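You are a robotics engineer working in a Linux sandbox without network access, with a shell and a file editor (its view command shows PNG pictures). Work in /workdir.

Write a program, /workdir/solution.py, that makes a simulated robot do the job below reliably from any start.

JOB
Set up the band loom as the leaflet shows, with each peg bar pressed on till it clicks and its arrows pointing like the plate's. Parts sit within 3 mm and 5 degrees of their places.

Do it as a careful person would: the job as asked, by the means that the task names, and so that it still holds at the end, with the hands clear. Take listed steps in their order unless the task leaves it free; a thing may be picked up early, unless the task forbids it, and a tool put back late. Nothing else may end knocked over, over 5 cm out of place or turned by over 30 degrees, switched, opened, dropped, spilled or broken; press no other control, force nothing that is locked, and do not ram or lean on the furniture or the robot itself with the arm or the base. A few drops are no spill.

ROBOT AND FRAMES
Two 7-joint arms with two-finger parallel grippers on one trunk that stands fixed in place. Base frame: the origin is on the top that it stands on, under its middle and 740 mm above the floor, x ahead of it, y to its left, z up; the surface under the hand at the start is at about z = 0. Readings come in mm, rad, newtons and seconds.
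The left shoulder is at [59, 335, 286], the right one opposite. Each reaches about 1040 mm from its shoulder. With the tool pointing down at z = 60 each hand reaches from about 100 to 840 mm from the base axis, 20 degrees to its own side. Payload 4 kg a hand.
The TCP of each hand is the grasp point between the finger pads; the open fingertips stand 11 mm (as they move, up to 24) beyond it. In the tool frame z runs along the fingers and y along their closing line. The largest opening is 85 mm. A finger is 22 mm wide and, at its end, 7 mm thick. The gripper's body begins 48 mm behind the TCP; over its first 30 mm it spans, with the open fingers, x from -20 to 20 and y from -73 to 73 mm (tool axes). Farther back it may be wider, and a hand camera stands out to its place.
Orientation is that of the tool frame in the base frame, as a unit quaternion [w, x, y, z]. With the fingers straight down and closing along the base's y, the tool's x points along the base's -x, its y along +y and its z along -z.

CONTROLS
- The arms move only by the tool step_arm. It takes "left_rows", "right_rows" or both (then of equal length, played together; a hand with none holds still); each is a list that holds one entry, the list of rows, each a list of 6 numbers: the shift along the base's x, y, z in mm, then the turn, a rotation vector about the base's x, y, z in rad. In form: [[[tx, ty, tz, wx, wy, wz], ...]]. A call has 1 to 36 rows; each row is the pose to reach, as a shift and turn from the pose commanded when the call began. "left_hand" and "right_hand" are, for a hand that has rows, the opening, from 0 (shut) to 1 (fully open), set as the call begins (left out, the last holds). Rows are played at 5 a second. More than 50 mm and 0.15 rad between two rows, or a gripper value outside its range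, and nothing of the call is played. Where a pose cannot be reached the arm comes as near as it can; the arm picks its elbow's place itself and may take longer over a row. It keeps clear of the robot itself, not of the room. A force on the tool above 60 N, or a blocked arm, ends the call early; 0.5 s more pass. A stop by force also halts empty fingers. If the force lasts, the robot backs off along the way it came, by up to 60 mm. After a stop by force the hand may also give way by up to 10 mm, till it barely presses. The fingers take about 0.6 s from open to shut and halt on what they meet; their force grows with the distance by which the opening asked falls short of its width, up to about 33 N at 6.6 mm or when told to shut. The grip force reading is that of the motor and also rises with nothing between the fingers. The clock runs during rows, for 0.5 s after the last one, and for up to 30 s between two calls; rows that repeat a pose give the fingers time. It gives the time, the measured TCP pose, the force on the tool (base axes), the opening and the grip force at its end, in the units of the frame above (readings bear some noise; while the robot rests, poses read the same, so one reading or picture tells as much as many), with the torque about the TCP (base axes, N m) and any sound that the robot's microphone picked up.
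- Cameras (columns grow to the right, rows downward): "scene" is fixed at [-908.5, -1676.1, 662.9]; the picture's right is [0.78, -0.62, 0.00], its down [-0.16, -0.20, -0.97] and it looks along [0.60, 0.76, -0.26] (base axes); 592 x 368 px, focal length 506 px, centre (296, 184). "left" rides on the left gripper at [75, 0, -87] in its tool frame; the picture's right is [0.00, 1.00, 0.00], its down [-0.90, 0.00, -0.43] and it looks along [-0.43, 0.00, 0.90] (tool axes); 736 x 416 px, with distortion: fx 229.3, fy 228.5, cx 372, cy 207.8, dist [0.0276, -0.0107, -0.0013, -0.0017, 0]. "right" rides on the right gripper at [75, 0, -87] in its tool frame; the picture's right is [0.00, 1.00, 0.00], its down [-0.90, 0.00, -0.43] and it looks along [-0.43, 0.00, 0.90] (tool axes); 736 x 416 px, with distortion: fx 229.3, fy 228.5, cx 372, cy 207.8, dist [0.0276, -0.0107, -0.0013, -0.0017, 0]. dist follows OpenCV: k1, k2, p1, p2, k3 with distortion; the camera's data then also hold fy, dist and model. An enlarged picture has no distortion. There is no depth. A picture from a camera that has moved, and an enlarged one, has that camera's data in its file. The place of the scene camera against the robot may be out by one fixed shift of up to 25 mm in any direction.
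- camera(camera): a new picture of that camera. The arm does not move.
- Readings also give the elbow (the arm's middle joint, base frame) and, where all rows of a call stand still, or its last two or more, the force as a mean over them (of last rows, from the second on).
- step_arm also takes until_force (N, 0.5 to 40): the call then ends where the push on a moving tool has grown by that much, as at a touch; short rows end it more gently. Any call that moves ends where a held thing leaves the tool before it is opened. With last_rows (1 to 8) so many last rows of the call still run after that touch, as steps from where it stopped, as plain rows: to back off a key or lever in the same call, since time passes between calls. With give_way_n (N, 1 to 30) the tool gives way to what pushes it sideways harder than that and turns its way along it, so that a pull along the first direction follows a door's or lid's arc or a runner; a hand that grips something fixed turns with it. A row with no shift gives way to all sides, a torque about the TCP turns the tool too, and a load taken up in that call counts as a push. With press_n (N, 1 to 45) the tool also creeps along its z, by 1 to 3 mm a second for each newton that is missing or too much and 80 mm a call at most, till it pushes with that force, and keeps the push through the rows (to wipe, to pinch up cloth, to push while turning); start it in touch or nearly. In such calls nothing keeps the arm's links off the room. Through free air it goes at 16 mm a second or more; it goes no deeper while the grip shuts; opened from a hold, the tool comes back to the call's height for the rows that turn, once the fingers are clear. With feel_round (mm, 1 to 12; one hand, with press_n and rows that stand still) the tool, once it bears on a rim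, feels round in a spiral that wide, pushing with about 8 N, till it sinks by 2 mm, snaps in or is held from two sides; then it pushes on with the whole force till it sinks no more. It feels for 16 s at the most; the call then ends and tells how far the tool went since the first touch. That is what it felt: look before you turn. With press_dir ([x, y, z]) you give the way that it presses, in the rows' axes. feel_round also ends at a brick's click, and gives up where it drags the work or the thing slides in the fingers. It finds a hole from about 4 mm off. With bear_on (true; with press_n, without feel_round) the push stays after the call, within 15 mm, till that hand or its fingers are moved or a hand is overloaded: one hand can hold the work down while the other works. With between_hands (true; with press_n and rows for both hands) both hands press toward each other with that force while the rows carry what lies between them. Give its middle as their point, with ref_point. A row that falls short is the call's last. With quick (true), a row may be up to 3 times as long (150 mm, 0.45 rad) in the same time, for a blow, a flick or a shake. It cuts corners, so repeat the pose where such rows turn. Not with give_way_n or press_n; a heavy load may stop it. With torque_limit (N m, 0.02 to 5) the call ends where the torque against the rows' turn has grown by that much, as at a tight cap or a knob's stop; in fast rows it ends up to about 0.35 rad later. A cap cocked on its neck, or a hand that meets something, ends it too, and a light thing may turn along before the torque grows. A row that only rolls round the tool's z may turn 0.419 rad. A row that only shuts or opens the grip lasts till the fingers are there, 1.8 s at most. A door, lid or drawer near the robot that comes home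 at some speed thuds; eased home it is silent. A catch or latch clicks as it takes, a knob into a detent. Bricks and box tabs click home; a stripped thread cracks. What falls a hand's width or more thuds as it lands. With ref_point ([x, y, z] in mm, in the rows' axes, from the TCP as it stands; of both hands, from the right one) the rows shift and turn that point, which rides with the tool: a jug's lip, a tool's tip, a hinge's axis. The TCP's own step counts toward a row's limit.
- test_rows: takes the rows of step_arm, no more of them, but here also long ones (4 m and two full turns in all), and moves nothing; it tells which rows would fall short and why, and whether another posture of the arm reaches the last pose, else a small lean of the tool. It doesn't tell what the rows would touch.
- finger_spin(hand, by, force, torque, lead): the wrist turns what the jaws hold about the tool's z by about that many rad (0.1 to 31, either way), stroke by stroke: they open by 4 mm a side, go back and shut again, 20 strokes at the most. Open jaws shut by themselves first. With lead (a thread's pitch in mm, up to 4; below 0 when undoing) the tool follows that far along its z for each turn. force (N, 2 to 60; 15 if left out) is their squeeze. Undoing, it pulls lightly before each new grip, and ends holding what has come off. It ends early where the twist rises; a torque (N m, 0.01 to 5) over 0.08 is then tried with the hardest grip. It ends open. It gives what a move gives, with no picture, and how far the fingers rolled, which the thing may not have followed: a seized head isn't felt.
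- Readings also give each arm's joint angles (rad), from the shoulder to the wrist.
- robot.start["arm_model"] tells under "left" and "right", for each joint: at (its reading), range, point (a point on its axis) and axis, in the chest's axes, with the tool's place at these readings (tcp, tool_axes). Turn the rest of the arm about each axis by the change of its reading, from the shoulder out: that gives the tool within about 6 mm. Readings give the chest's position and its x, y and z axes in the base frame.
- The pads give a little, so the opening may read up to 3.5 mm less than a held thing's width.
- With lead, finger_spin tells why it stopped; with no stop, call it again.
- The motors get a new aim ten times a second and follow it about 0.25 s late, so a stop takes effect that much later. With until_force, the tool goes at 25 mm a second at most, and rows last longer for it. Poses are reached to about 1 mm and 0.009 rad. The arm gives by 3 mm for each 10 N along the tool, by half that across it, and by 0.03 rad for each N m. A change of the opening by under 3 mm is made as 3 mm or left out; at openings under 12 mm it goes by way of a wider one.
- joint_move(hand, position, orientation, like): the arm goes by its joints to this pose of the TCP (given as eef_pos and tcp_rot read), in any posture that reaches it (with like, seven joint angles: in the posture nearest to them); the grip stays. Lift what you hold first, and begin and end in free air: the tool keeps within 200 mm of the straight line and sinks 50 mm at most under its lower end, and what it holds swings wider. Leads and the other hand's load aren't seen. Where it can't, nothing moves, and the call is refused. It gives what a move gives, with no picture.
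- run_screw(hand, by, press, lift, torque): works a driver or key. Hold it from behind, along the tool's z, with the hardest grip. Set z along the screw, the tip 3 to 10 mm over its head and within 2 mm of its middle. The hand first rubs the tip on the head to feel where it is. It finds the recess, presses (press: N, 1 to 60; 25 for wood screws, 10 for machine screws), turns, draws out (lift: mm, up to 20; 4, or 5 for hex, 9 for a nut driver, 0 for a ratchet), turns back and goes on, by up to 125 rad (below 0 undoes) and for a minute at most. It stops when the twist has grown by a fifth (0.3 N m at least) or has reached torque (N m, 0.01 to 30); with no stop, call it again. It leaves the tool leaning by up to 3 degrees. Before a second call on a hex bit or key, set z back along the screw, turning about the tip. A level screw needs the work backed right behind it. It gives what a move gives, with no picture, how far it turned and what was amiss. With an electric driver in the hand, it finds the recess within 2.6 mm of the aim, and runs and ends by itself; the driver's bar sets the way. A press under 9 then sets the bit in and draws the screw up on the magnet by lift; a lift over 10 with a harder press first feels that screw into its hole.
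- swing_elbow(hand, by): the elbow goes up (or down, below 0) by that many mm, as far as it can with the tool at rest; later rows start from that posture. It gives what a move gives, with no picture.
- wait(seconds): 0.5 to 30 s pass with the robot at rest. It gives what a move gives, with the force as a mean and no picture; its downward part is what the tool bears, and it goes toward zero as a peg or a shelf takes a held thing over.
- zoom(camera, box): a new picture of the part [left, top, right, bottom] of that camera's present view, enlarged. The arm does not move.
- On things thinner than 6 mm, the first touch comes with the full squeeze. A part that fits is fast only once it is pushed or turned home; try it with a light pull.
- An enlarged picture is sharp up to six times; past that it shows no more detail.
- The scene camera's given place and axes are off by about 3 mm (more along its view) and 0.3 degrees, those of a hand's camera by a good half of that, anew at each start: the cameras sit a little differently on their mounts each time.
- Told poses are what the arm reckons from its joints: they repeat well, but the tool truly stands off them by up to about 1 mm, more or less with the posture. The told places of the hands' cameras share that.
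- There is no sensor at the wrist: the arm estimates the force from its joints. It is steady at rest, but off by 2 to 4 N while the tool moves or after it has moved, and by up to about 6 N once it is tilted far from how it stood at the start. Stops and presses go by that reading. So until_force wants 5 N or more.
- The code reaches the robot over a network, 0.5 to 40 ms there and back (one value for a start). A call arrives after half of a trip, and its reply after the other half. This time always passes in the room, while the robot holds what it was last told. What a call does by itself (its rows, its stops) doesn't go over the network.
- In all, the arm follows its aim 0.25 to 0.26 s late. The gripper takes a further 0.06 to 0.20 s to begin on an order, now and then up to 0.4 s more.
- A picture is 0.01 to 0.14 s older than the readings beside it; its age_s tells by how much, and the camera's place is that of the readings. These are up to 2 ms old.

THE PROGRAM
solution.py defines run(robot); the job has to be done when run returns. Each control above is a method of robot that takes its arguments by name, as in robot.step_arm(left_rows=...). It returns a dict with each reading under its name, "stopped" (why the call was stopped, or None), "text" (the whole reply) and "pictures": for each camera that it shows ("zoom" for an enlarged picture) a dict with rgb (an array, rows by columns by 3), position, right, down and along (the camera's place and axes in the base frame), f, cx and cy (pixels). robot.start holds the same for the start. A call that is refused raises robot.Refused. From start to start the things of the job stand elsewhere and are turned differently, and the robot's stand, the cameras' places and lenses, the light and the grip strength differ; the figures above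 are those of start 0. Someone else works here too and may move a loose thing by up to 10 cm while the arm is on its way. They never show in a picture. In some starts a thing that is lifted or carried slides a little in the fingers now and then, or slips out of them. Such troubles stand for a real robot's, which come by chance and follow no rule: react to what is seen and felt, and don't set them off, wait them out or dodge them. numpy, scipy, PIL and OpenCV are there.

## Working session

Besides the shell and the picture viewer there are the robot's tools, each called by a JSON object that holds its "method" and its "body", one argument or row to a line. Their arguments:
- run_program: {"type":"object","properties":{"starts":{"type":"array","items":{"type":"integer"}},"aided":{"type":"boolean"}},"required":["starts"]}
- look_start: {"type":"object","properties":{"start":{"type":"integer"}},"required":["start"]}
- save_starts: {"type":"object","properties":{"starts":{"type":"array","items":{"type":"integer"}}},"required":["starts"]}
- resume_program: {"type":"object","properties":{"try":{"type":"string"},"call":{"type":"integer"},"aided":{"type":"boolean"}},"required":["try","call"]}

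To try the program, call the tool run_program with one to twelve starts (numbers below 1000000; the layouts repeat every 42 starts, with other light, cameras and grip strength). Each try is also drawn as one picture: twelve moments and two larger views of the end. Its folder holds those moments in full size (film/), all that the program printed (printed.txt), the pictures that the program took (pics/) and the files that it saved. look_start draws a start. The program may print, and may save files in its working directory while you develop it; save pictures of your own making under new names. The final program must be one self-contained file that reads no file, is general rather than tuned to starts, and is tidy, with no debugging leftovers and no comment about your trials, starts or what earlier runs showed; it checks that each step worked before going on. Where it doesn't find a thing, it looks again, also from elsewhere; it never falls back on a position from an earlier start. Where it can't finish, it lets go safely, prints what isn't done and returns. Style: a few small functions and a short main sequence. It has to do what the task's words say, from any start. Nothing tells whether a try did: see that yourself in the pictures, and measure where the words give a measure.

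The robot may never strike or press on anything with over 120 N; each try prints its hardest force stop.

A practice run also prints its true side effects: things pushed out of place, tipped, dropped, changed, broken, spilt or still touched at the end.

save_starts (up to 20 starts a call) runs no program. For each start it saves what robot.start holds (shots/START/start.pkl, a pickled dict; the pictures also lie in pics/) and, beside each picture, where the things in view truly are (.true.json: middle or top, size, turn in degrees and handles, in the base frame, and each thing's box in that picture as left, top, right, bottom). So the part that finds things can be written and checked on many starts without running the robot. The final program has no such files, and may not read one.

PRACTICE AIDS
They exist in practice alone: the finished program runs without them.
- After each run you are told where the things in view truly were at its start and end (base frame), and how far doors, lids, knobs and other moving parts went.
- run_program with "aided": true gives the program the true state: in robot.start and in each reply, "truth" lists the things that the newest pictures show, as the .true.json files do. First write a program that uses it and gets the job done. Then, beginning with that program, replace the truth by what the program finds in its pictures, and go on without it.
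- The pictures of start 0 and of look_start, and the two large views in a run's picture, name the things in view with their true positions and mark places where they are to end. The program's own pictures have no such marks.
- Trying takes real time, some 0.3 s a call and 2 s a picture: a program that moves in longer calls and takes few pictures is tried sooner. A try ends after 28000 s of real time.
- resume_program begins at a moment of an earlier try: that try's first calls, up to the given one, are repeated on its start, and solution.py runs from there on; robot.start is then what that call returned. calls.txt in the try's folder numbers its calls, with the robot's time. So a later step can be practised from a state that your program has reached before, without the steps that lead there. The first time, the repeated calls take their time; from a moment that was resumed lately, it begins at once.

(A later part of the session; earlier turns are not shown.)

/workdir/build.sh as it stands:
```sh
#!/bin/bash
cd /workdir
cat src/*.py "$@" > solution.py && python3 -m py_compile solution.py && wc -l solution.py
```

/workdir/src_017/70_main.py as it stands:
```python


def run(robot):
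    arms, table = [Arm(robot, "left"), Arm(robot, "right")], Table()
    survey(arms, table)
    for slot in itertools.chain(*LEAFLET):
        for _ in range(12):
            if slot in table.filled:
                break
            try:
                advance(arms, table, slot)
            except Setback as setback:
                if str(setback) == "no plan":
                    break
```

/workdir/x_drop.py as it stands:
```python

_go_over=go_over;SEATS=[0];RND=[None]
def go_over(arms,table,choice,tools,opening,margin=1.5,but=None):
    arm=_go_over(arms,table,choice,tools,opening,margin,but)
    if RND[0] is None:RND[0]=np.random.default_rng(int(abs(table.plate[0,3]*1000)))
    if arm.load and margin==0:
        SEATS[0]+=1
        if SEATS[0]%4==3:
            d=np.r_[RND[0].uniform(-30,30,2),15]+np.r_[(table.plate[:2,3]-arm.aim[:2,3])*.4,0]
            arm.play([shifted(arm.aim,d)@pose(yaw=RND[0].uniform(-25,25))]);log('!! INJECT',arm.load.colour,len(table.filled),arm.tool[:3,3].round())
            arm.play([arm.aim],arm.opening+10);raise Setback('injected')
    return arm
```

```bash
cd /workdir && cat src/50_plan.py
```

```text
# ---------------------------------------------------------------- planning

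HOVER = 60.0        # how far from a grip or a place the hand stops to look
FLIP = 65           # turned this far, a lying bar drops onto its underside when let go
TIP_GAP = 2.0       # between the fingertips and what a part stands on


@dataclass(eq=False)
class Grip:
    tool: np.ndarray    # in the part's frame
    width: float
    opening: float      # before the grip and after it
    cost: float = 0.0
    slack: float = 3.0  # how far the shut fingers may be from the width
    margin: float = 1.5     # kept between the fingers and other things


@dataclass(eq=False)
class Move:
    """A part is taken with a grip, let go at a pose, and then rests at a pose."""
    arm: Arm
    part: Part
    grip: Grip
    release: np.ndarray
    rest: np.ndarray
    slot: Slot | None       # None for a free spot on the table
    cost: float


def is_upright(part):
    return part.pose[2, 2] > 0.9 and not part.askew


def pinch(part, frame, width, tilt, play=14, aside=0.0, tip_z=None):
    """Two grips, one for each camera side, along the y of a level frame and leaning toward its x."""
    lean = np.radians(tilt)
    tip_z = TIP_GAP + 11 * abs(np.sin(lean)) if tip_z is None else tip_z
    tips = frame @ pose(aside, 0, tip_z, pitch=tilt)
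    return [Grip(inv(part.pose) @ tips @ pose(z=fingertip(width), yaw=yaw) @ DOWN, width, min(width + play, 85), abs(lean))
            for yaw in (0, 180)]


def placing_grips(part):
    """Upright grips from above, with which a part can go straight to its slot."""
    if not is_upright(part):
        return []
    if part.colour in PEGS:
        return pinch(part, part.pose, 16, 0, tip_z=3.0)
    if part.colour == "orange":
        return pinch(part, part.pose, 12, 0)
    grips = pinch(part, part.pose, 54, 0, tip_z=10.0)
    grips[1].cost += 1      # from this side the camera gets a poorer view of the plate
    return grips


def lying_frame(part):
    """A level frame on the edge over which a lying bar stands up, with x toward its pegs."""
    pegs, across = part.pose[:3, 2], part.pose[:3, 1]
    edge = part.pose[:3, 3] - 8 * across * np.sign(across[2])
    return pose(*edge[:2], yaw=np.degrees(np.arctan2(pegs[1], pegs[0])))


def flipping_grips(part):
    """Grips on the ends of a lying bar, as deep as the table allows before and after the flip."""
    grips = []
    for tilt in (10, 20, 30, 40):
        a, b = np.radians([tilt, FLIP - tilt])
        back, aside = np.linalg.solve([[np.cos(a), -np.sin(a)], [np.cos(b), np.sin(b)]], TIP_GAP + 11 * np.sin([a, b]))
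        for grip in pinch(part, lying_frame(part), 20 * PEGS[part.colour] - 1, tilt, 12,
                          back * np.sin(a) + aside * np.cos(a), back * np.cos(a) - aside * np.sin(a)):
            grip.cost = abs(tilt - 28) / 25
            grips.append(grip)
    return grips


def jaw_room(tips, opening, blocks):
    """How far both fingers and the space between them are from obstacles."""
    balls = [ball for ball in hand_balls(opening) if ball[2] > -20]
    balls += [(x, y, fingertip(opening) - 3.5, 3.5) for x in (-7.5, 7.5) for y in np.linspace(-opening, opening, 9) / 2]
    tool, balls = tips @ pose(z=fingertip(opening)) @ DOWN, np.array(balls)
    return clearance(apply(tool, balls[:, :3])[None], balls[:, 3], blocks)[0]


def deepest_grips(part, blocks, frame, tilt, cost, margin=1.5):
    """The grips along a level frame's y that go as far down on a part as its neighbours allow."""
    points = apply(part.pose, bulk(part.colour))
    lowest = points[:, 2].min() + TIP_GAP + 11 * abs(np.sin(np.radians(tilt)))
    for z, play in itertools.product(np.arange(lowest, points[:, 2].max(), 1.5), (14, 7)):
        local = apply(inv(frame @ pose(z=z, pitch=tilt)), points)
        held = local[(np.abs(local[:, 0]) < 11) & (local[:, 2] > 0)]
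        if len(held) < 20 or min(np.ptp(held[:, 0]) / 2, held[:, 2].max()) < 4 or np.ptp(held[:, 1]) > 82:
            break
        width, middle = np.ptp(held[:, 1]), frame @ pose(y=(held[:, 1].min() + held[:, 1].max()) / 2)
        if jaw_room(middle @ pose(z=z, pitch=tilt), min(width + play, 85), blocks) > margin:
            cost += (z - lowest) / 6 + max(8 - held[:, 2].max(), 0) / 2
            return [replace(grip, cost=grip.cost + cost + (14 + width - grip.opening) / 7, slack=85, margin=margin)
                    for grip in pinch(part, middle, width, tilt, play, tip_z=z)]
    return []


def shifting_grips(table, part):
    """Any grips that will do to carry a part to a better spot. The fingers just fit into the lanes between the rows."""
    blocks = [b for b in table.obstacles(part) if b is TABLE or clearance(part.centre[None, None], 90, [b]) < 0]
    grips = []
    for turn, x, tilt in itertools.product((0, 90, 22, -22, 45, -45), range(-30, 31, 15), range(-52, 53, 13)):
        frame = pose(*part.centre[:2], yaw=heading(part.pose) + turn) @ pose(x)
        grips += deepest_grips(part, blocks, frame, tilt, abs(x) / 20 + abs(turn) % 90 / 20)
    for y in LANES if part.askew else ():
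        grips += deepest_grips(part, blocks, table.plate @ pose(y=y, yaw=90), 0, 0, margin=0.0)
    return grips


def approach(tool, shares=(1, 0.7, 0.45, 0.25, 0.1, 0)):
    """Poses from the hover down to a tool pose, or to each of several."""
    back = UP - tool[..., :3, 2]
    back *= HOVER / norm(back, axis=-1, keepdims=True)
    return np.stack([shifted(tool, share * back) for share in shares], -3)


def hover_costs(side, start, tools):
    """For each tool pose and elbow swing: the postures above it and at it, and the cost of going there."""
    ends = inverse(side, approach(tools, (1, 0))[:, None], np.array(SWINGS)[:, None])
    hover = ends[:, :, 0]
    slack = np.minimum(hover - JOINT_LOW, JOINT_HIGH - hover).min(-1)
    cost = 0.5 * norm(hover - start, axis=-1) + 0.5 * np.abs(hover[..., 2]) + 4 * np.maximum(0.2 - slack, 0)
    return ends, np.where(within_limits(ends).all(-1), cost, np.inf)


def stances(side, start, tools, opening, blocks, margin=1.5, extra=0.0):
    """Yields cost, index and hover posture of the tool poses that the arm can go down to, cheapest first."""
    ends, costs = hover_costs(side, start, tools)
    costs = costs + np.reshape(extra, (-1, 1))
    hand, ready = hand_balls(opening), []
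    for k in np.argsort(costs.min(1))[:np.isfinite(costs.min(1)).sum()]:
        while ready and ready[0][0] <= costs[k].min():
            yield heapq.heappop(ready)
        if (clearance(apply(approach(tools[k]), hand[:, :3]), hand[:, 3], blocks) < [8] + [margin] * 5).any():
            continue
        swings = np.flatnonzero(np.isfinite(costs[k]))
        room = clearance(*robot_balls(side, ends[k, swings].reshape(-1, 7), hand[-1:]), blocks).reshape(-1, 2).min(1)
        totals = costs[k, swings] + np.where(room > 10, np.maximum(40 - room, 0) / 12, np.inf)
        if np.isfinite(totals.min()):
            heapq.heappush(ready, (totals.min(), k, ends[k, swings[totals.argmin()], 0]))
    yield from sorted(ready)


def free_spots(table, part, keep_from):
    """Places on the table with their costs; those near a part and the plate, with room around, are cheap."""
    grid = [(x, table.plate[1, 3] + y) for x in range(130, 620, 25) for y in range(-375, 500, 25)]
    spots = np.c_[np.vstack([part.centre[:2], grid]), np.full(len(grid) + 1, 15.0)]
    blocks = [b for b in table.obstacles(part) if b is not TABLE]
    blocks += [b for slot in LEAFLET[-1] for b in part_blocks(slot.colour, table.plate @ slot.place)]
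    blocks += [block(pose(*place), (0, 0, 0), 110) for place in keep_from]
    room = clearance(spots[:, None], 0, blocks) - np.ptp(CORNERS[part.colour][:, 0]) / 2
    far_from_all = clearance(spots[:, None] + 60 * UP, 0, table.fixtures())
    cost = (norm(spots - table.plate[:3, 3], axis=1) + norm(spots - part.centre, axis=1)) / 400
    cost += np.maximum(30 - room, 0) / 40 + np.maximum(140 - far_from_all, 0) / 60
    chosen = []
    for k in np.argsort(cost):
        if room[k] > 5 and (norm(spots[chosen] - spots[k], axis=1) > (45 if len(chosen) < 24 else 70)).all():
            chosen.append(k)
    return zip(spots[chosen], cost[chosen]), blocks


def table_goals(table, part, flip=False, keep_from=()):
    """Poses at the release and at rest, and costs, that put a part on a free spot."""
    if flip:
        on_edge = inv(lying_frame(part)) @ part.pose
        release, rest = (pose(8, z=z, pitch=-turn) @ on_edge for turn, z in ((FLIP, 1), (90, 0)))
    else:
        rest = shifted(part.pose, -np.r_[part.centre[:2], apply(part.pose, CORNERS[part.colour])[:, 2].min()])
        release = shifted(rest, UP)
    spots, blocks = free_spots(table, part, keep_from)
    goals = [(pose(x, y, yaw=yaw), cost + table.failures((x, y, 25), 35)) for (x, y, _), cost in spots
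             for yaw in range(0, 360, 30)]
    balls = np.vstack([load_balls(part.colour, T) for T in (release, rest)])
    rooms = clearance(apply(np.reshape([T for T, _ in goals], (-1, 4, 4)), balls[:, :3]), balls[:, 3], blocks)
    return [(T @ release, T @ rest, cost) for (T, cost), room in zip(goals, rooms) if room > 14]


def moves(arms, table, part, grips, goals, slot=None):
    """Yields the ways to take a part to the goals, cheapest first."""
    def picks(arm, blocks):
        for grip in grips:
            tool = part.pose @ grip.tool
            for cost, _, posture in stances(arm.side, arm.joints, tool[None], grip.opening, blocks, grip.margin):
                yield cost + grip.cost + 3 * sum(max(gap(tool, failed)) < 12 for failed in table.failed), grip, posture

    def ends(arm, blocks, cost, grip, posture):
        releases, rests, costs = map(np.array, zip(*goals))
        for total, k, _ in stances(arm.side, posture, releases @ grip.tool, release_opening(grip, slot), blocks,
                                   0.0 if slot else 1.5, cost + costs):
            yield Move(arm, part, grip, releases[k], rests[k], slot, total)

    ways = []
    for arm in arms if goals else ():
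        blocks = np.array(table.obstacles(part) + other_arm(arms, arm))
        ways += [ends(arm, blocks, *pick) for pick in sorted(picks(arm, blocks), key=lambda pick: pick[0])[:8]]
    return heapq.merge(*ways, key=lambda move: move.cost)


def release_opening(grip, slot):
    """Among the rows of pegs the fingers may only just let go."""
    return grip.width + 4 if slot else grip.opening


def parked(side):
    """The posture in which an arm waits, high above the table."""
    return np.array([0, -0.15, 0, 1.15, 0, 1.8, 1.57 if side == "left" else -1.57])


def other_arm(arms, arm):
    other = arms[arms[0] is arm]
    return other.blocks(parked(other.side))


def varied(moves):
    """Leaves out the moves that end much like an earlier one."""
    ends = []
    for move in itertools.islice(moves, 1500):
        alike = [turn for far, turn in (gap(move.rest, end) for end in ends) if far < 30]
        if len(alike) < 3 and min(alike, default=180) > 40:
            ends.append(move.rest)
            yield move


def placings(arms, table, slot, margin=0.0):
    """Yields the arms and grips that could hold a part in its slot, if no loose part were in the way."""
    part, blocks = Part(slot.colour, table.plate @ slot.place), [TABLE] + table.fixtures()
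    for arm, grip in itertools.product(arms, placing_grips(part)):
        if any(stances(arm.side, arm.joints, (part.pose @ grip.tool)[None], release_opening(grip, slot),
                       blocks + other_arm(arms, arm), min(margin, 2))):
            yield arm, grip


def can_reach(arms, table, slot, margin=0.0):
    balls = load_balls(slot.colour, table.plate @ slot.place)
    room = clearance(balls[None, :, :3], balls[:, 3], table.fixtures())[0]
    return room > margin and any(placings(arms, table, slot, margin))


def handy_goals(arms, table, slot, goals):
    """The goals from which an arm could take a part on to its slot."""
    rests = np.reshape([rest for _, rest, _ in goals], (-1, 4, 4))
    handy = [np.isfinite(hover_costs(arm.side, arm.joints, rests @ grip.tool)[1]).any(1)
             for arm, grip in placings(arms, table, slot)]
    return [goal for goal, *ways in zip(goals, *handy) if any(ways)]


def plan(arms, table, part, slot, steps):
    """The first of at most so many moves that bring a part to its slot, with the cost of all; or None."""
    goal = table.plate @ slot.place
    direct = next(moves(arms, table, part, placing_grips(part), [(goal, goal, 0)], slot), None)
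    if direct or steps == 1:
        return direct
    flip, found = steps == 2 and not is_upright(part), []
    grips = flipping_grips(part) if flip else shifting_grips(table, part)
    goals = table_goals(table, part, flip)
    goals = handy_goals(arms, table, slot, goals) if steps == 2 else goals
    for k, move in enumerate(varied(moves(arms, table, part, grips, goals))):
        if k >= (24 if not found else 8 if steps == 2 else 3):
            break
        before, part.pose = part.pose, move.rest
        following = plan(arms, table, part, slot, steps - 1)
        part.pose = before
        if following:
            move.cost += following.cost + (following.arm is not move.arm)
            found.append(move)
    return min(found, key=lambda move: move.cost, default=None)


def direct_moves(arms, table, slots):
    """Yields first moves that lead to filling one of the slots, the simplest first."""
    def order(part):
        return table.failures(part.centre, 40) // 2, not is_upright(part), norm(part.centre - table.plate[:3, 3])

    slots = [slot for slot in slots if can_reach(arms, table, slot)]
    for slot, steps in itertools.product(slots, (2, 3)):
        for part in sorted(table.loose, key=order):
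            if part.colour == slot.colour and not part.askew and (move := plan(arms, table, part, slot, steps)):
                yield move


def clearing_moves(arms, table, parts, keep_from=()):
    """Yields moves that just take one of the parts to a free spot."""
    for part in parts:
        goals = table_goals(table, part, keep_from=keep_from)
        yield from itertools.islice(moves(arms, table, part, shifting_grips(table, part), goals), 1)


def next_move(arms, table, slots):
    """Fetches what lies askew, else works toward the slots, else clears what may be in the way; or None."""
    colours = {slot.colour for slot in slots}
    wanted = [part.centre for part in table.loose if part.colour in colours]
    wanted += [(table.plate @ slot.place)[:3, 3] for slot in slots]
    in_the_way = [part for part in table.loose if any(0 < norm(part.centre - place) < 130 for place in wanted)]
    return next(itertools.chain(clearing_moves(arms, table, [part for part in table.loose if part.askew]),
                                direct_moves(arms, table, slots), clearing_moves(arms, table, in_the_way, wanted)), None)


def roomy_places(arms, table, slots):
    """Yields poses of the plate, close to its first one, at which all the slots can be reached."""
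    trial = copy.copy(table)
    others = table.fixtures() + [b for part in table.loose for b in part_blocks(part.colour, part.pose)]
    slides = itertools.product(range(-42, 43, 6), range(-42, 43, 6), (0, 10, -10, 20, -20))
    for x, y, yaw in sorted(slides, key=lambda slide: norm(slide) + abs(slide[2]) / 2):
        trial.plate = shifted(table.plate_at_first @ pose(yaw=yaw), (x, y, 0))
        rim = apply(trial.plate, bulk("plate")[::9])
        if (np.hypot(x, y) < 43 and clearance(rim[None], 0, others)[0] > 4
                and all(can_reach(arms, trial, slot, 6) for slot in slots)):
            yield trial.plate
```

```bash
cd /workdir && cat src/60_act.py src/70_main.py
```

```text
# ---------------------------------------------------------------- getting about

def stopovers(side, start, goal, count):
    """Postures through which an arm may go: above both ends of its way, and scattered toward its parking place."""
    ends, random = np.array([start, goal]), np.random.default_rng(0)
    above = [inverse(side, shifted(forward(side, ends)[0], by * UP), ends[:, 2]) for by in (50, 130, 260)]
    scattered = [ends + share * (parked(side) - ends) * (random.random((2, 7)) < 0.6) + random.normal(0, 0.25, (2, 7))
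                 for share in np.linspace(0.1, 1, count)]
    stops = np.vstack(above + scattered + [parked(side)])
    return stops[within_limits(stops)]


def find_way(start, goal, stops, is_free):
    """The shortest free joint path to a goal by way of some of the stops, or None."""
    stops = np.vstack([start, goal, stops])
    lengths = norm(stops[:, None] - stops, axis=2) + 0.2
    queue, reached = [(0.0, 0.0, (0,))], set()
    while queue:
        _, gone, path = heapq.heappop(queue)
        here = path[-1]
        if here in reached or here and not is_free(joint_line(*stops[list(path[-2:])])):
            continue
        if here == 1:
            return joint_line(*stops[list(path)])
        reached.add(here)
        for k, length in enumerate(lengths[here]):
            heapq.heappush(queue, (gone + length + lengths[k, 1], gone + length, path + (k,)))
    return None


def travel(arms, table, arm, posture, opening=None, then=()):
    """Moves an arm to a posture along a clear way."""
    other = arms[arms[0] is arm]
    hand = np.vstack([hand_balls(width) for width in {arm.opening, opening or arm.opening}])
    if arm.load:
        hand = np.vstack([hand, load_balls(arm.load.colour, arm.in_hand)])
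    blocks = table.obstacles(arm.load) + other.blocks(other.posture())
    start, floor = arm.posture(), [block(pose(), (3000, 3000, 30))]

    def room(path):
        return clearance(*robot_balls(arm.side, path, hand), blocks + floor)

    ends = np.array([start, posture])
    places, leeway = forward(arm.side, ends)[0][:, :3, 3], np.minimum(room(ends), 20) - 2

    def is_free(path, allowance=0.0):
        """Near its ends a way may be as tight as they are; farther on it has to be wider."""
        away = norm(forward(arm.side, path)[0][:, None, :3, 3] - places, axis=2)
        needed = np.minimum((leeway + away / 12).min(1), 20) - allowance
        return all((room(path[k::4]) > needed[k::4]).all() for k in (3, 1) if k < len(path))

    def is_safe(path, descent):
        inside = within_limits(np.vstack([path[-1:], descent]), 0.08).all() and within_limits(path, 0.15).all()
        arm_room = clearance(*robot_balls(arm.side, descent, hand_balls(85)[-1:]), blocks)
        return inside and is_free(joint_line(*path), 5) and arm_room.min() > 5

    for count, allowance in ((40, 0), (150, 6)):
        stops = stopovers(arm.side, start, posture, count)
        way = find_way(start, posture, stops[room(stops) > 10], lambda path: is_free(path, allowance))
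        if way is not None:
            return check(arm.follow(way, is_safe, then, opening))
    raise Setback("there is no clear way")


def park(arms, table, arm):
    if gap(arm.tool, forward(arm.side, parked(arm.side)[None])[0][0])[0] > 30:
        travel(arms, table, arm, parked(arm.side))


def go_over(arms, table, choice, tools, opening, margin=1.5, but=None):
    """Parks one arm and brings the other, out of a choice, to the hover of one of the tool poses; gives that arm."""
    options = [(cost, k, posture, arm) for arm in choice for cost, k, posture in itertools.islice(
        stances(arm.side, arm.posture(), np.array(tools), opening, table.obstacles(but) + other_arm(arms, arm), margin), 1)]
    if not options:
        raise Setback("the place is out of reach")
    _, k, posture, arm = min(options, key=lambda option: option[0])
    park(arms, table, arms[arms[0] is arm])
    travel(arms, table, arm, posture, None if arm.load else opening, approach(tools[k]))
    arm.hover = arm.aim
    return arm


def check(trouble):
    if trouble:
        raise Setback(trouble.split(";")[0])


# ---------------------------------------------------------------- looking round

def station(x, y, yaw, z=330):
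    return pose(x, y, z, yaw=yaw) @ DOWN


def views(arms, table, place, heights, span=None):
    """Yields pictures of a place from three sides: enlarged ones if a span is given."""
    for bearing in (180, 60, 300):
        foot = pose(*place[:2], yaw=bearing) @ pose(105)
        tools = [foot @ pose(z=z, yaw=turn) @ pose(-75) @ DOWN for turn in (0, 45, -45, 90, -90) for z in heights]
        with suppress(Setback):
            arm = go_over(arms, table, arms, tools, 85)
            yield arm.look(place, span) if span else arm.look()


def look_round(arm, table):
    """A wide picture, followed by enlarged ones of the parts in it that are new."""
    shot = arm.look()
    table.hide_filled(shot)
    table.forget(shot)
    for colour in STOCK:
        for _, contour in blobs(shot, colour):
            place = shot.locate(contour.mean(0), 10)
            if table.missing()[colour] and table.near(colour, place, 25) is None:
                table.note(arm.look(place, 110))
    return shot


def look_for_askew(arms, table, shot, colour):
    """Takes a closer look at a patch of colour that no known part explains."""
    mask = table.unexplained(shot, colour)
    if mask is not None:
        shots = views(arms, table, shot.locate(np.argwhere(mask).mean(0)[::-1], 20), (90, 150), 75)
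        pairs = [(shot, mask) for shot in shots if (mask := table.unexplained(shot, colour)) is not None]
        if len(pairs) > 1 and (part := identify_askew(*zip(*pairs), colour)).score > 0.55:
            table.add_askew(part)


def search(arms, table, near):
    """Looks from above a place, and then from ever more places till all parts are found."""
    places = [(x, table.plate[1, 3] + y) for x in (200, 420) for y in (-400, -130, 130, 400)]
    places = [near[:2]] + sorted(places, key=lambda place: norm(place - near[:2]))
    for yaws, (x, y) in itertools.product([(180, 135, -135, 90, -90), (0, 45, -45)], places):
        with suppress(Setback):
            tools = [station(np.clip(x, 200, 480), min(y, table.left_wall - 130), yaw, z) for yaw in yaws for z in (150, 220)]
            arm = go_over(arms, table, arms, tools, 85)
            look_round(arm, table)
            for colour, shot in [(colour, arm.look()) for colour in table.missing()]:
                look_for_askew(arms, table, shot, colour)
            if not table.missing():
                return


def see_plate(shot, table):
    """The plate's pose as a wide picture shows it, or None if it is not about where it was."""
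    table.hide_filled(shot)
    T, agreed = shot.fit(SHAPES["plate"], "plate", table.plate, NEARLY_LEVEL, (12, 8, 5, 3, 3))
    if agreed < 0.5:
        return None
    table.move_plate(levelled(T))
    return T


def locate_plate(arms, table):
    shots = []
    for shot in views(arms, table, table.plate[:3, 3], (170, 230)):
        if see_plate(copy.deepcopy(shot), table) is not None:
            return
        shots.append(shot)
    found = find_plate(shots) if shots else None
    check(found is None and "the plate is not seen")
    table.plate = found


def reassess(arms, table):
    """Finds out how things stand after a setback."""
    near = table.doubt
    locate_plate(arms, table)
    search(arms, table, near)
    table.doubt = None


def side_wall(table, shots):
    table.left_wall = find_wall(shots, 1, max([400] + [part.centre[1] + 20 for part in table.loose]))
    return block(pose(0, table.left_wall + 500), (3000, 500, 2000))


def survey(arms, table):
    """Finds the walls, the leaflets, the plate, the parts and whatever else stands about."""
    (left, right), shots = arms, []
    for arm in arms:
        goal = station(370, SHOULDER[arm.side][1], -90 if arm is left else 90) @ pose(pitch=-6)
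        check(arm.set_joints(inverse(arm.side, goal, 0.0), goal))
        shots.append(look_round(arm, table))
    table.walls = [side_wall(table, shots), block(pose(1000), (700, 3000, 255))]
    tour = [(right, -50), (left, 50)] + [(left, table.left_wall - 200)] * int(table.left_wall > 630)
    for k, (arm, y) in enumerate(tour + [(right, 150), (left, -150)]):
        if k < len(tour) or table.plate is None:
            park(arms, table, right if arm is left else left)
            travel(arms, table, arm, inverse(arm.side, station(370, y, -90 if arm is left else 90), 0.0))
            shots.append(look_round(arm, table))
            table.plate = table.plate_at_first = find_plate(shots)
    check(table.plate is None and "the plate is not found")
    back = find_wall(shots, 0, table.plate[0, 3] + 260)
    table.walls = [side_wall(table, shots), block(pose(back + 500), (500, 3000, 2000))]
    table.leaflets = find_leaflets(shots, back)
    if table.missing():
        search(arms, table, table.plate[:3, 3])
    table.clutter = find_clutter(shots, table.obstacles()[1:])
    table.doubt = None


# ---------------------------------------------------------------- handling parts

def lies_as_expected(arm, table, part):
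    """Looks at a part from close by and brings its pose up to date."""
    expected, part.grain = part.pose, np.inf
    if part not in table.note(arm.look(part.centre)):
        table.lose(part)
        raise Setback("the part is not where it was")
    if not is_upright(part) and gap(part.pose, expected)[1] > 160:
        part.pose = part.pose @ pose(yaw=180)
    far, turn = gap(part.pose, expected)
    return far < 8 and turn < 12


def clasp(arm, tool, grip):
    """Goes down to a tool pose and shuts the fingers on what is there."""
    line = list(approach(tool))
    check(arm.play(line[:4]))
    check(arm.play(line[-1:], step=5, until_force=10) or arm.grip(0))
    check((arm.opening < 3 or abs(arm.opening - grip.width) > grip.slack) and "the grip missed")


def take(arms, table, move):
    """Grips a part and lifts it; not if it turns out to lie otherwise than was thought."""
    arm, part, grip = move.arm, move.part, move.grip
    go_over(arms, table, [arm], [part.pose @ grip.tool], grip.opening, grip.margin, part)
    if part.askew:
        see_plate(arm.look(), table)
    elif not lies_as_expected(arm, table, part):
        return False
    clasp(arm, part.pose @ grip.tool, grip)
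    held, planned = inv(arm.tool) @ part.pose, inv(grip.tool)
    arm.load, arm.in_hand = part, shifted(planned, (held - planned)[:3, 3] * (1, 0, 1))
    check(arm.play(list(approach(arm.aim)[::-1])))
    return True


def let_go(arm, opening):
    """Opens the fingers and draws the hand back."""
    arm.load = None
    arm.grip(opening)
    check(arm.play(list(approach(arm.aim)[::-1])))


def put_down(arms, table, move, release):
    """Sets the held part down on the table."""
    arm, line = move.arm, list(approach(release @ move.grip.tool))
    go_over(arms, table, [arm], line[-1:], move.grip.opening, but=move.part)
    check(arm.play(line[:3]))
    arm.play(line[-1:], step=5, until_force=8)
    check(arm.opening < 3 and "the part has slipped out")
    landed = arm.tool[2, 3] < line[-1][2, 3] + 6
    let_go(arm, move.grip.opening)
    return landed


def sits_in_hand(arm, table, grip):
    """Whether the part is still between the fingers as it was gripped."""
    colour, expected = arm.load.colour, arm.tool @ arm.in_hand
    shot = arm.look(Part(colour, expected).centre, 55, hide_load=False)
    table.hide_filled(shot, [colour])
    if colour in PEGS:      # a bar's far half lies in the shadow of the fingers
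        shot.draw([cuboid((-80, 4), (-30, 30), (-10, 30))], arm.tool, shot.hidden)
    T, agreed = shot.fit(SHAPES[colour], colour, expected, IN_HAND, (24, 12, 6, 4), arm.tool[:3, :3])
    return abs(arm.opening - grip.width) < grip.slack and agreed > 0.45 and gap(T, expected)[0] < 2.5


def press_home(arm, goal):
    """Lowers the held part and pushes it in, feeling round if it catches; tells whether it is home."""
    is_bar, clicks = arm.load.colour in PEGS, arm.clicks
    force = 30 if is_bar else 10

    def is_home():
        return arm.clicks > clicks if is_bar else arm.tool[2, 3] < goal[2, 3] + 3

    arm.play([goal], step=3, until_force=8)
    for options in ({"press_n": force}, {"press_n": force + 8, "feel_round": 3}):
        if arm.tool[2, 3] < goal[2, 3] + 14 and arm.opening > 3:
            arm.play([arm.aim] * 5, **options)
        if is_home():
            return True
    return False


def sits_in_slot(shot, table, slot):
    expected = table.plate @ slot.place
    for other in table.filled:
        if other is not slot and other.colour == slot.colour:
            shot.draw(SHAPES[slot.colour], table.plate @ other.place, shot.hidden)
    T, agreed = shot.fit(SHAPES[slot.colour], slot.colour, expected, reaches=(10, 6, 4, 3))
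    far, turn = gap(T, expected)
    return agreed > 0.4 and far < (2.5 if slot.colour == "orange" else 5) and turn < 5     # the others are keyed


def seat(arms, table, move):
    """Brings the held part to its slot, presses it home and looks whether it sits there."""
    arm, slot, opening = move.arm, move.slot, release_opening(move.grip, move.slot)
    go_over(arms, table, [arm], [move.release @ move.grip.tool], opening, 0.0, move.part)
    for height in (30, 18):
        plate = see_plate(arm.look(), table)
        check(plate is None and "the plate is not where it was")
        goal = plate @ slot.place @ inv(arm.in_hand)
        check(arm.play([shifted(goal, z * UP) for z in (arm.tool[2, 3] - goal[2, 3], height, height)]))
        if height == 30:
            check(not sits_in_hand(arm, table, move.grip) and "the part has slid in the fingers")
    check(not press_home(arm, goal) and "the part does not go in")
    table.loose.remove(move.part)
    table.filled.append(slot)
    let_go(arm, opening)
    if see_plate(arm.look(), table) is None or not sits_in_slot(arm.look((table.plate @ slot.place)[:3, 3]), table, slot):
        table.filled.remove(slot)
        raise Setback("the part is not seen in its place")


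def free_hand(arms, table, move):
    """After a setback, puts the held part back where it lay, or else lowers it where it is."""
    arm, part = move.arm, move.part
    if arm.load is None:
        arm.grip(move.grip.opening)
        return arm.back_off()
    arm.grip(0)
    arm.back_off()
    with suppress(Setback):
        check(arm.opening < 3 and "the part has slipped out")
        return put_down(arms, table, move, shifted(part.pose, UP))
    table.lose(part, arm.tool[:3, 3])
    above, arm.load = arm.aim, None
    if arm.opening > 3:
        arm.play([shifted(above, (30 - above[2, 3]) * UP)], step=5, until_force=8)
    arm.grip(move.grip.opening)
    return arm.play([above])


def make_move(arms, table, move):
    """Carries out one move; whatever happens, the hand is empty and clear afterwards."""
    part, tool = move.part, move.part.pose @ move.grip.tool
    try:
        if not take(arms, table, move):
            return
        if move.slot:
            return seat(arms, table, move)
        landed = put_down(arms, table, move, move.release)
        part.pose = move.rest
        if part.askew or not landed:
            table.lose(part)
    except Setback:
        table.failed += [tool] + [move.release @ move.grip.tool] * (move.arm.load is part and not move.slot)
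        table.doubt = move.arm.tool[:3, 3]
        free_hand(arms, table, move)
        if part.askew:
            table.lose(part, table.doubt)
        raise


def slide_plate(arms, table, slots):
    """Slides the plate a little, by one of its bars, to where the slots can be reached; tells whether it did."""
    bars = sorted((slot for slot in table.filled if slot.colour in PEGS), key=lambda slot: norm(slot.place[:2, 3]))
    for goal, bar, arm in itertools.product(itertools.islice(roomy_places(arms, table, slots), 3), bars, arms):
        for grip in pinch(Part(bar.colour, np.eye(4)), np.eye(4), 16, 0, 5, tip_z=3.0):
            tools = np.array([plate @ bar.place @ grip.tool for plate in (table.plate, goal)])
            blocks = table.fixtures() + other_arm(arms, arm)
            if len(list(stances(arm.side, arm.joints, tools, grip.opening, blocks))) == 2:
                go_over(arms, table, [arm], tools[:1], grip.opening, 0.0, bar)
                plate, table.doubt = see_plate(arm.look(), table), goal[:3, 3]
                check(plate is None and "the plate is not where it was")
                try:
                    clasp(arm, plate @ bar.place @ grip.tool, grip)
                    arm.play([goal @ inv(table.plate) @ arm.aim], step=5, until_force=20)
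                    table.plate = levelled(arm.tool @ inv(bar.place @ grip.tool))
                finally:
                    let_go(arm, grip.opening)
                return True
    return False


# ---------------------------------------------------------------- the job

def advance(arms, table, slots):
    """Does one thing toward filling the slots; tells whether there was anything to do."""
    if table.doubt is not None:
        reassess(arms, table)
    elif move := next_move(arms, table, slots):
        make_move(arms, table, move)
    else:
        return not all(can_reach(arms, table, slot, 6) for slot in slots) and slide_plate(arms, table, slots)
    return True


def fill(arms, table, step):
    """Works on one step of the leaflet; tells whether it got done."""
    stuck = 0
    for _ in range(12 * len(step) + 12):
        slots = [slot for slot in step if slot not in table.filled]
        if not slots or stuck > 2:
            break
        try:
            if not advance(arms, table, slots):
                stuck, table.doubt = stuck + 1, table.plate[:3, 3]
        except Setback as setback:
            print("Setback:", setback)
    return all(slot in table.filled for slot in step)


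def inspect(arms, table):
    """Looks the loom over from three sides and notes the slots that turn out to be bare."""
    bare = {slot: [] for slot in table.filled}
    for shot in views(arms, table, table.plate[:3, 3], (170, 230)):
        for slot, pixels in bare.items():
            there = shot.draw(SHAPES[slot.colour], table.plate @ slot.place) > shot.hidden
            pixels.extend(np.isin(shot.labels[there], (WOOD, PLATE)))
    table.filled = [slot for slot, pixels in bare.items() if 2 * sum(pixels) <= len(pixels)]
    if len(table.filled) < len(bare):
        table.doubt = table.plate[:3, 3]


def run(robot):
    arms, table = [Arm(robot, "left"), Arm(robot, "right")], Table()
    try:
        survey(arms, table)
        for _ in range(2):
            if len(table.filled) < len(SLOTS) and all(fill(arms, table, step) for step in LEAFLET):
                inspect(arms, table)
    except Setback as setback:
        print("Stopped:", setback)
    for arm in arms:
        with suppress(Setback):
            park(arms, table, arm)
    undone = Counter(slot.colour for slot in SLOTS if slot not in table.filled)
    print(f"Not in place: {dict(undone)}" if undone else "The loom is set up.")
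```

```bash
cd /workdir && ./build.sh x_log.py x_drop.py
```

```text
1801 solution.py
```

{"method": "run_program", "body": {
  "starts": [10,14,16,39],
  "aided": true
}}

```text
start 10: the program ran to its end; ended at 1218 s after 853 calls; force stops 0; side effects: none; picture: runs/021_start10/film.png
truly, at the start (base frame, mm): loom plate middle [401.0, -27.0, 11.0], turned -89.0 degrees; band cup middle [434.0, 187.0, 13.0], turned -1.0 degrees; band cup middle [268.0, -338.0, 13.0], turned -109.0 degrees; band hook middle [270.0, -87.0, 7.0], turned -93.0 degrees; short peg bar middle [481.0, -225.0, 8.0], turned -139.0 degrees; long peg bar middle [131.0, -146.0, 8.0], turned -105.0 degrees; short peg bar middle [351.0, -408.0, 8.0], turned -178.0 degrees; medium peg bar middle [461.0, -289.0, 8.0], turned -175.0 degrees; medium peg bar middle [383.0, -212.0, 8.0], turned -42.0 degrees; medium peg bar middle [160.0, 353.0, 8.0], turned 99.0 degrees; long peg bar middle [551.0, -366.0, 8.0], turned -158.0 degrees; short peg bar middle [179.0, -294.0, 8.0], turned 169.0 degrees; long peg bar middle [303.0, 277.0, 8.0], turned -173.0 degrees; medium peg bar middle [592.0, 214.0, 8.0], turned -78.0 degrees; medium peg bar middle [503.0, 269.0, 8.0], turned -150.0 degrees; medium peg bar middle [426.0, 333.0, 8.0], turned 159.0 degrees
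truly, at the end (base frame, mm): loom plate middle [401.0, -23.0, 11.0], turned -88.0 degrees; band cup middle [409.0, 120.0, 13.0], turned 92.0 degrees; band cup middle [419.0, -164.0, 13.0], turned -88.0 degrees; band hook middle [319.0, -1.0, 19.0], turned -88.0 degrees; short peg bar middle [475.0, 40.0, 22.0], turned -87.0 degrees; long peg bar middle [411.0, 38.0, 22.0], turned -88.0 degrees; short peg bar middle [347.0, 35.0, 22.0], turned -87.0 degrees; medium peg bar middle [446.0, -21.0, 22.0], turned -88.0 degrees; medium peg bar middle [443.0, 39.0, 22.0], turned -88.0 degrees; medium peg bar middle [382.0, -24.0, 22.0], turned -88.0 degrees; long peg bar middle [350.0, -25.0, 22.0], turned -88.0 degrees; short peg bar middle [414.0, -22.0, 22.0], turned -87.0 degrees; long peg bar middle [416.0, -82.0, 22.0], turned -88.0 degrees; medium peg bar middle [384.0, -84.0, 22.0], turned -87.0 degrees; medium peg bar middle [448.0, -81.0, 22.0], turned -88.0 degrees; medium peg bar middle [379.0, 36.0, 22.0], turned -88.0 degrees
Setback: injected
Setback: injected
Setback: injected
Setback: stopped in row 3 (right hand): the force on the tool changed by as much as was asked
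Setback: injected
Setback: injected
Setback: injected
The loom is set up.

start 14: the program ran to its end; ended at 1481 s after 1042 calls; force stops 0; side effects: none; picture: runs/021_start14/film.png
truly, at the start (base frame, mm): loom plate middle [375.0, 150.0, 11.0], turned -90.0 degrees; band cup middle [272.0, -35.0, 13.0], turned -168.0 degrees; band hook middle [486.0, 365.0, 7.0], turned 75.0 degrees; short peg bar middle [346.0, -91.0, 8.0], turned 25.0 degrees; long peg bar middle [229.0, -203.0, 8.0], turned 50.0 degrees; short peg bar middle [466.0, -47.0, 8.0], turned 43.0 degrees; medium peg bar middle [546.0, -192.0, 8.0], turned 130.0 degrees; medium peg bar middle [185.0, 181.0, 8.0], turned 35.0 degrees; medium peg bar middle [137.0, 262.0, 8.0], turned 119.0 degrees; long peg bar middle [332.0, -196.0, 8.0], turned -65.0 degrees; short peg bar middle [450.0, -166.0, 8.0], turned -156.0 degrees; medium peg bar middle [317.0, 462.0, 8.0], turned 96.0 degrees; medium peg bar middle [444.0, 480.0, 8.0], turned 173.0 degrees; medium peg bar middle [289.0, 603.0, 8.0], turned -69.0 degrees; short peg bar middle [619.0, 468.0, 8.0], turned -33.0 degrees; long peg bar middle [364.0, 342.0, 13.0], turned -104.0 degrees
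truly, at the end (base frame, mm): loom plate middle [369.0, 149.0, 11.0], turned -91.0 degrees; band cup middle [384.0, 290.0, 13.0], turned 89.0 degrees; band cup middle [380.0, 6.0, 13.0], turned -91.0 degrees; band hook middle [288.0, 174.0, 19.0], turned -91.0 degrees; short peg bar middle [445.0, 88.0, 22.0], turned -91.0 degrees; long peg bar middle [382.0, 208.0, 22.0], turned -91.0 degrees; short peg bar middle [446.0, 208.0, 22.0], turned -91.0 degrees; medium peg bar middle [350.0, 209.0, 22.0], turned -91.0 degrees; medium peg bar middle [414.0, 208.0, 22.0], turned -91.0 degrees; medium peg bar middle [349.0, 89.0, 22.0], turned -91.0 degrees; long peg bar middle [381.0, 88.0, 22.0], turned -91.0 degrees; short peg bar middle [382.0, 148.0, 22.0], turned -91.0 degrees; long peg bar middle [318.0, 149.0, 22.0], turned -91.0 degrees; medium peg bar middle [414.0, 148.0, 22.0], turned -91.0 degrees; medium peg bar middle [413.0, 88.0, 22.0], turned -91.0 degrees; medium peg bar middle [350.0, 149.0, 22.0], turned -91.0 degrees
Setback: stopped in row 2 (left hand): the held thing left the tool
Setback: stopped in row 5 (right hand): the held thing left the tool
Setback: injected
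Setback: injected
Setback: injected
Setback: the part is not where it was
Setback: injected
Setback: it found no way there
Setback: stopped in row 4 (right hand): the held thing left the tool
Setback: injected
Setback: injected
The loom is set up.

start 16: the program ran to its end; ended at 1236 s after 860 calls; force stops 0; side effects: none; picture: runs/021_start16/film.png
truly, at the start (base frame, mm): loom plate middle [375.0, 50.0, 11.0], turned -90.0 degrees; band cup middle [381.0, 447.0, 13.0], turned 1.0 degrees; band cup middle [405.0, -164.0, 13.0], turned -168.0 degrees; band hook middle [193.0, 351.0, 7.0], turned 34.0 degrees; short peg bar middle [466.0, -310.0, 8.0], turned 13.0 degrees; long peg bar middle [337.0, -157.0, 8.0], turned -79.0 degrees; medium peg bar middle [366.0, -282.0, 8.0], turned 65.0 degrees; medium peg bar middle [556.0, -205.0, 8.0], turned 38.0 degrees; medium peg bar middle [419.0, 368.0, 8.0], turned -92.0 degrees; long peg bar middle [243.0, -168.0, 8.0], turned -135.0 degrees; short peg bar middle [298.0, -347.0, 8.0], turned 9.0 degrees; long peg bar middle [352.0, 289.0, 8.0], turned -4.0 degrees; medium peg bar middle [335.0, 340.0, 8.0], turned 10.0 degrees; medium peg bar middle [151.0, 85.0, 8.0], turned 99.0 degrees; short peg bar middle [365.0, 516.0, 8.0], turned -170.0 degrees; long peg bar middle [165.0, 253.0, 8.0], turned 20.0 degrees
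truly, at the end (base frame, mm): loom plate middle [370.0, 52.0, 11.0], turned -91.0 degrees; band cup middle [386.0, 193.0, 13.0], turned 89.0 degrees; band cup middle [381.0, -91.0, 13.0], turned -92.0 degrees; band hook middle [290.0, 79.0, 19.0], turned -91.0 degrees; short peg bar middle [383.0, 52.0, 22.0], turned -91.0 degrees; long peg bar middle [447.0, 51.0, 22.0], turned -91.0 degrees; short peg bar middle [446.0, -9.0, 22.0], turned -91.0 degrees; medium peg bar middle [351.0, 52.0, 22.0], turned -91.0 degrees; medium peg bar middle [414.0, -9.0, 22.0], turned -91.0 degrees; medium peg bar middle [352.0, 112.0, 22.0], turned -90.0 degrees; long peg bar middle [382.0, -8.0, 22.0], turned -91.0 degrees; short peg bar middle [320.0, 113.0, 22.0], turned -91.0 degrees; long peg bar middle [384.0, 112.0, 22.0], turned -91.0 degrees; medium peg bar middle [415.0, 51.0, 22.0], turned -91.0 degrees; medium peg bar middle [416.0, 111.0, 22.0], turned -91.0 degrees; medium peg bar middle [350.0, -8.0, 22.0], turned -91.0 degrees
Setback: injected
Setback: injected
Setback: injected
Setback: injected
Setback: injected
Setback: injected
The loom is set up.

start 39: the program ran to its end; ended at 2313 s after 1609 calls; force stops 1, the hardest at 60 N; side effects: none; picture: runs/021_start39/film.png
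truly, at the start (base frame, mm): loom plate middle [375.0, 349.0, 11.0], turned -91.0 degrees; band cup middle [390.0, 685.0, 13.0], turned 89.0 degrees; band cup middle [203.0, 202.0, 13.0], turned 41.0 degrees; band hook middle [387.0, 521.0, 7.0], turned 12.0 degrees; short peg bar middle [324.0, 187.0, 8.0], turned 167.0 degrees; long peg bar middle [95.0, 216.0, 8.0], turned -46.0 degrees; short peg bar middle [95.0, 83.0, 8.0], turned -48.0 degrees; medium peg bar middle [625.0, 17.0, 8.0], turned -45.0 degrees; medium peg bar middle [424.0, 68.0, 8.0], turned 95.0 degrees; medium peg bar middle [494.0, 609.0, 8.0], turned 35.0 degrees; long peg bar middle [325.0, 121.0, 8.0], turned -156.0 degrees; short peg bar middle [166.0, 353.0, 8.0], turned -114.0 degrees; long peg bar middle [82.0, 628.0, 8.0], turned -84.0 degrees; medium peg bar middle [411.0, 766.0, 8.0], turned 138.0 degrees; medium peg bar middle [299.0, 589.0, 8.0], turned 162.0 degrees; long peg bar middle [138.0, 725.0, 8.0], turned 170.0 degrees
truly, at the end (base frame, mm): loom plate middle [382.0, 350.0, 11.0], turned -91.0 degrees; band cup middle [396.0, 491.0, 13.0], turned 89.0 degrees; band cup middle [392.0, 208.0, 13.0], turned -91.0 degrees; band hook middle [301.0, 376.0, 19.0], turned -91.0 degrees; short peg bar middle [459.0, 409.0, 22.0], turned -91.0 degrees; long peg bar middle [395.0, 410.0, 22.0], turned -91.0 degrees; short peg bar middle [330.0, 291.0, 22.0], turned -91.0 degrees; medium peg bar middle [363.0, 410.0, 22.0], turned -91.0 degrees; medium peg bar middle [426.0, 289.0, 22.0], turned -91.0 degrees; medium peg bar middle [427.0, 349.0, 22.0], turned -91.0 degrees; long peg bar middle [459.0, 349.0, 22.0], turned -91.0 degrees; short peg bar middle [331.0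, 411.0, 22.0], turned -91.0 degrees; long peg bar middle [394.0, 290.0, 22.0], turned -91.0 degrees; medium peg bar middle [363.0, 350.0, 22.0], turned -91.0 degrees; medium peg bar middle [427.0, 409.0, 22.0], turned -91.0 degrees; medium peg bar middle [362.0, 290.0, 22.0], turned -90.0 degrees
Setback: stopped in row 6 (right hand): the held thing left the tool
Setback: injected
Setback: injected
Setback: injected
Setback: stopped in row 6 (left hand): the held thing left the tool
Setback: injected
Setback: the part is not where it was
Setback: injected
Setback: stopped in row 2 (left hand): the force on the tool passed its limit at 60 N (the readings are from after the stop)
Setback: stopped in row 5 (left hand): the held thing left the tool
Setback: the part does not go in
Setback: injected
Setback: the part does not go in
Setback: the part does not go in
Setback: the part does not go in
Setback: injected
Setback: the part does not go in
Setback: the plate is not where it was
Setback: the plate is not where it was
Setback: injected
Setback: the part does not go in
Setback: the plate is not where it was
Setback: the part does not go in
Setback: injected
Setback: the grip missed
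Setback: the part does not go in
Setback: the plate is not where it was
Setback: the part does not go in
Setback: injected
Setback: the plate is not where it was
Setback: the part is not where it was
The loom is set up.
```

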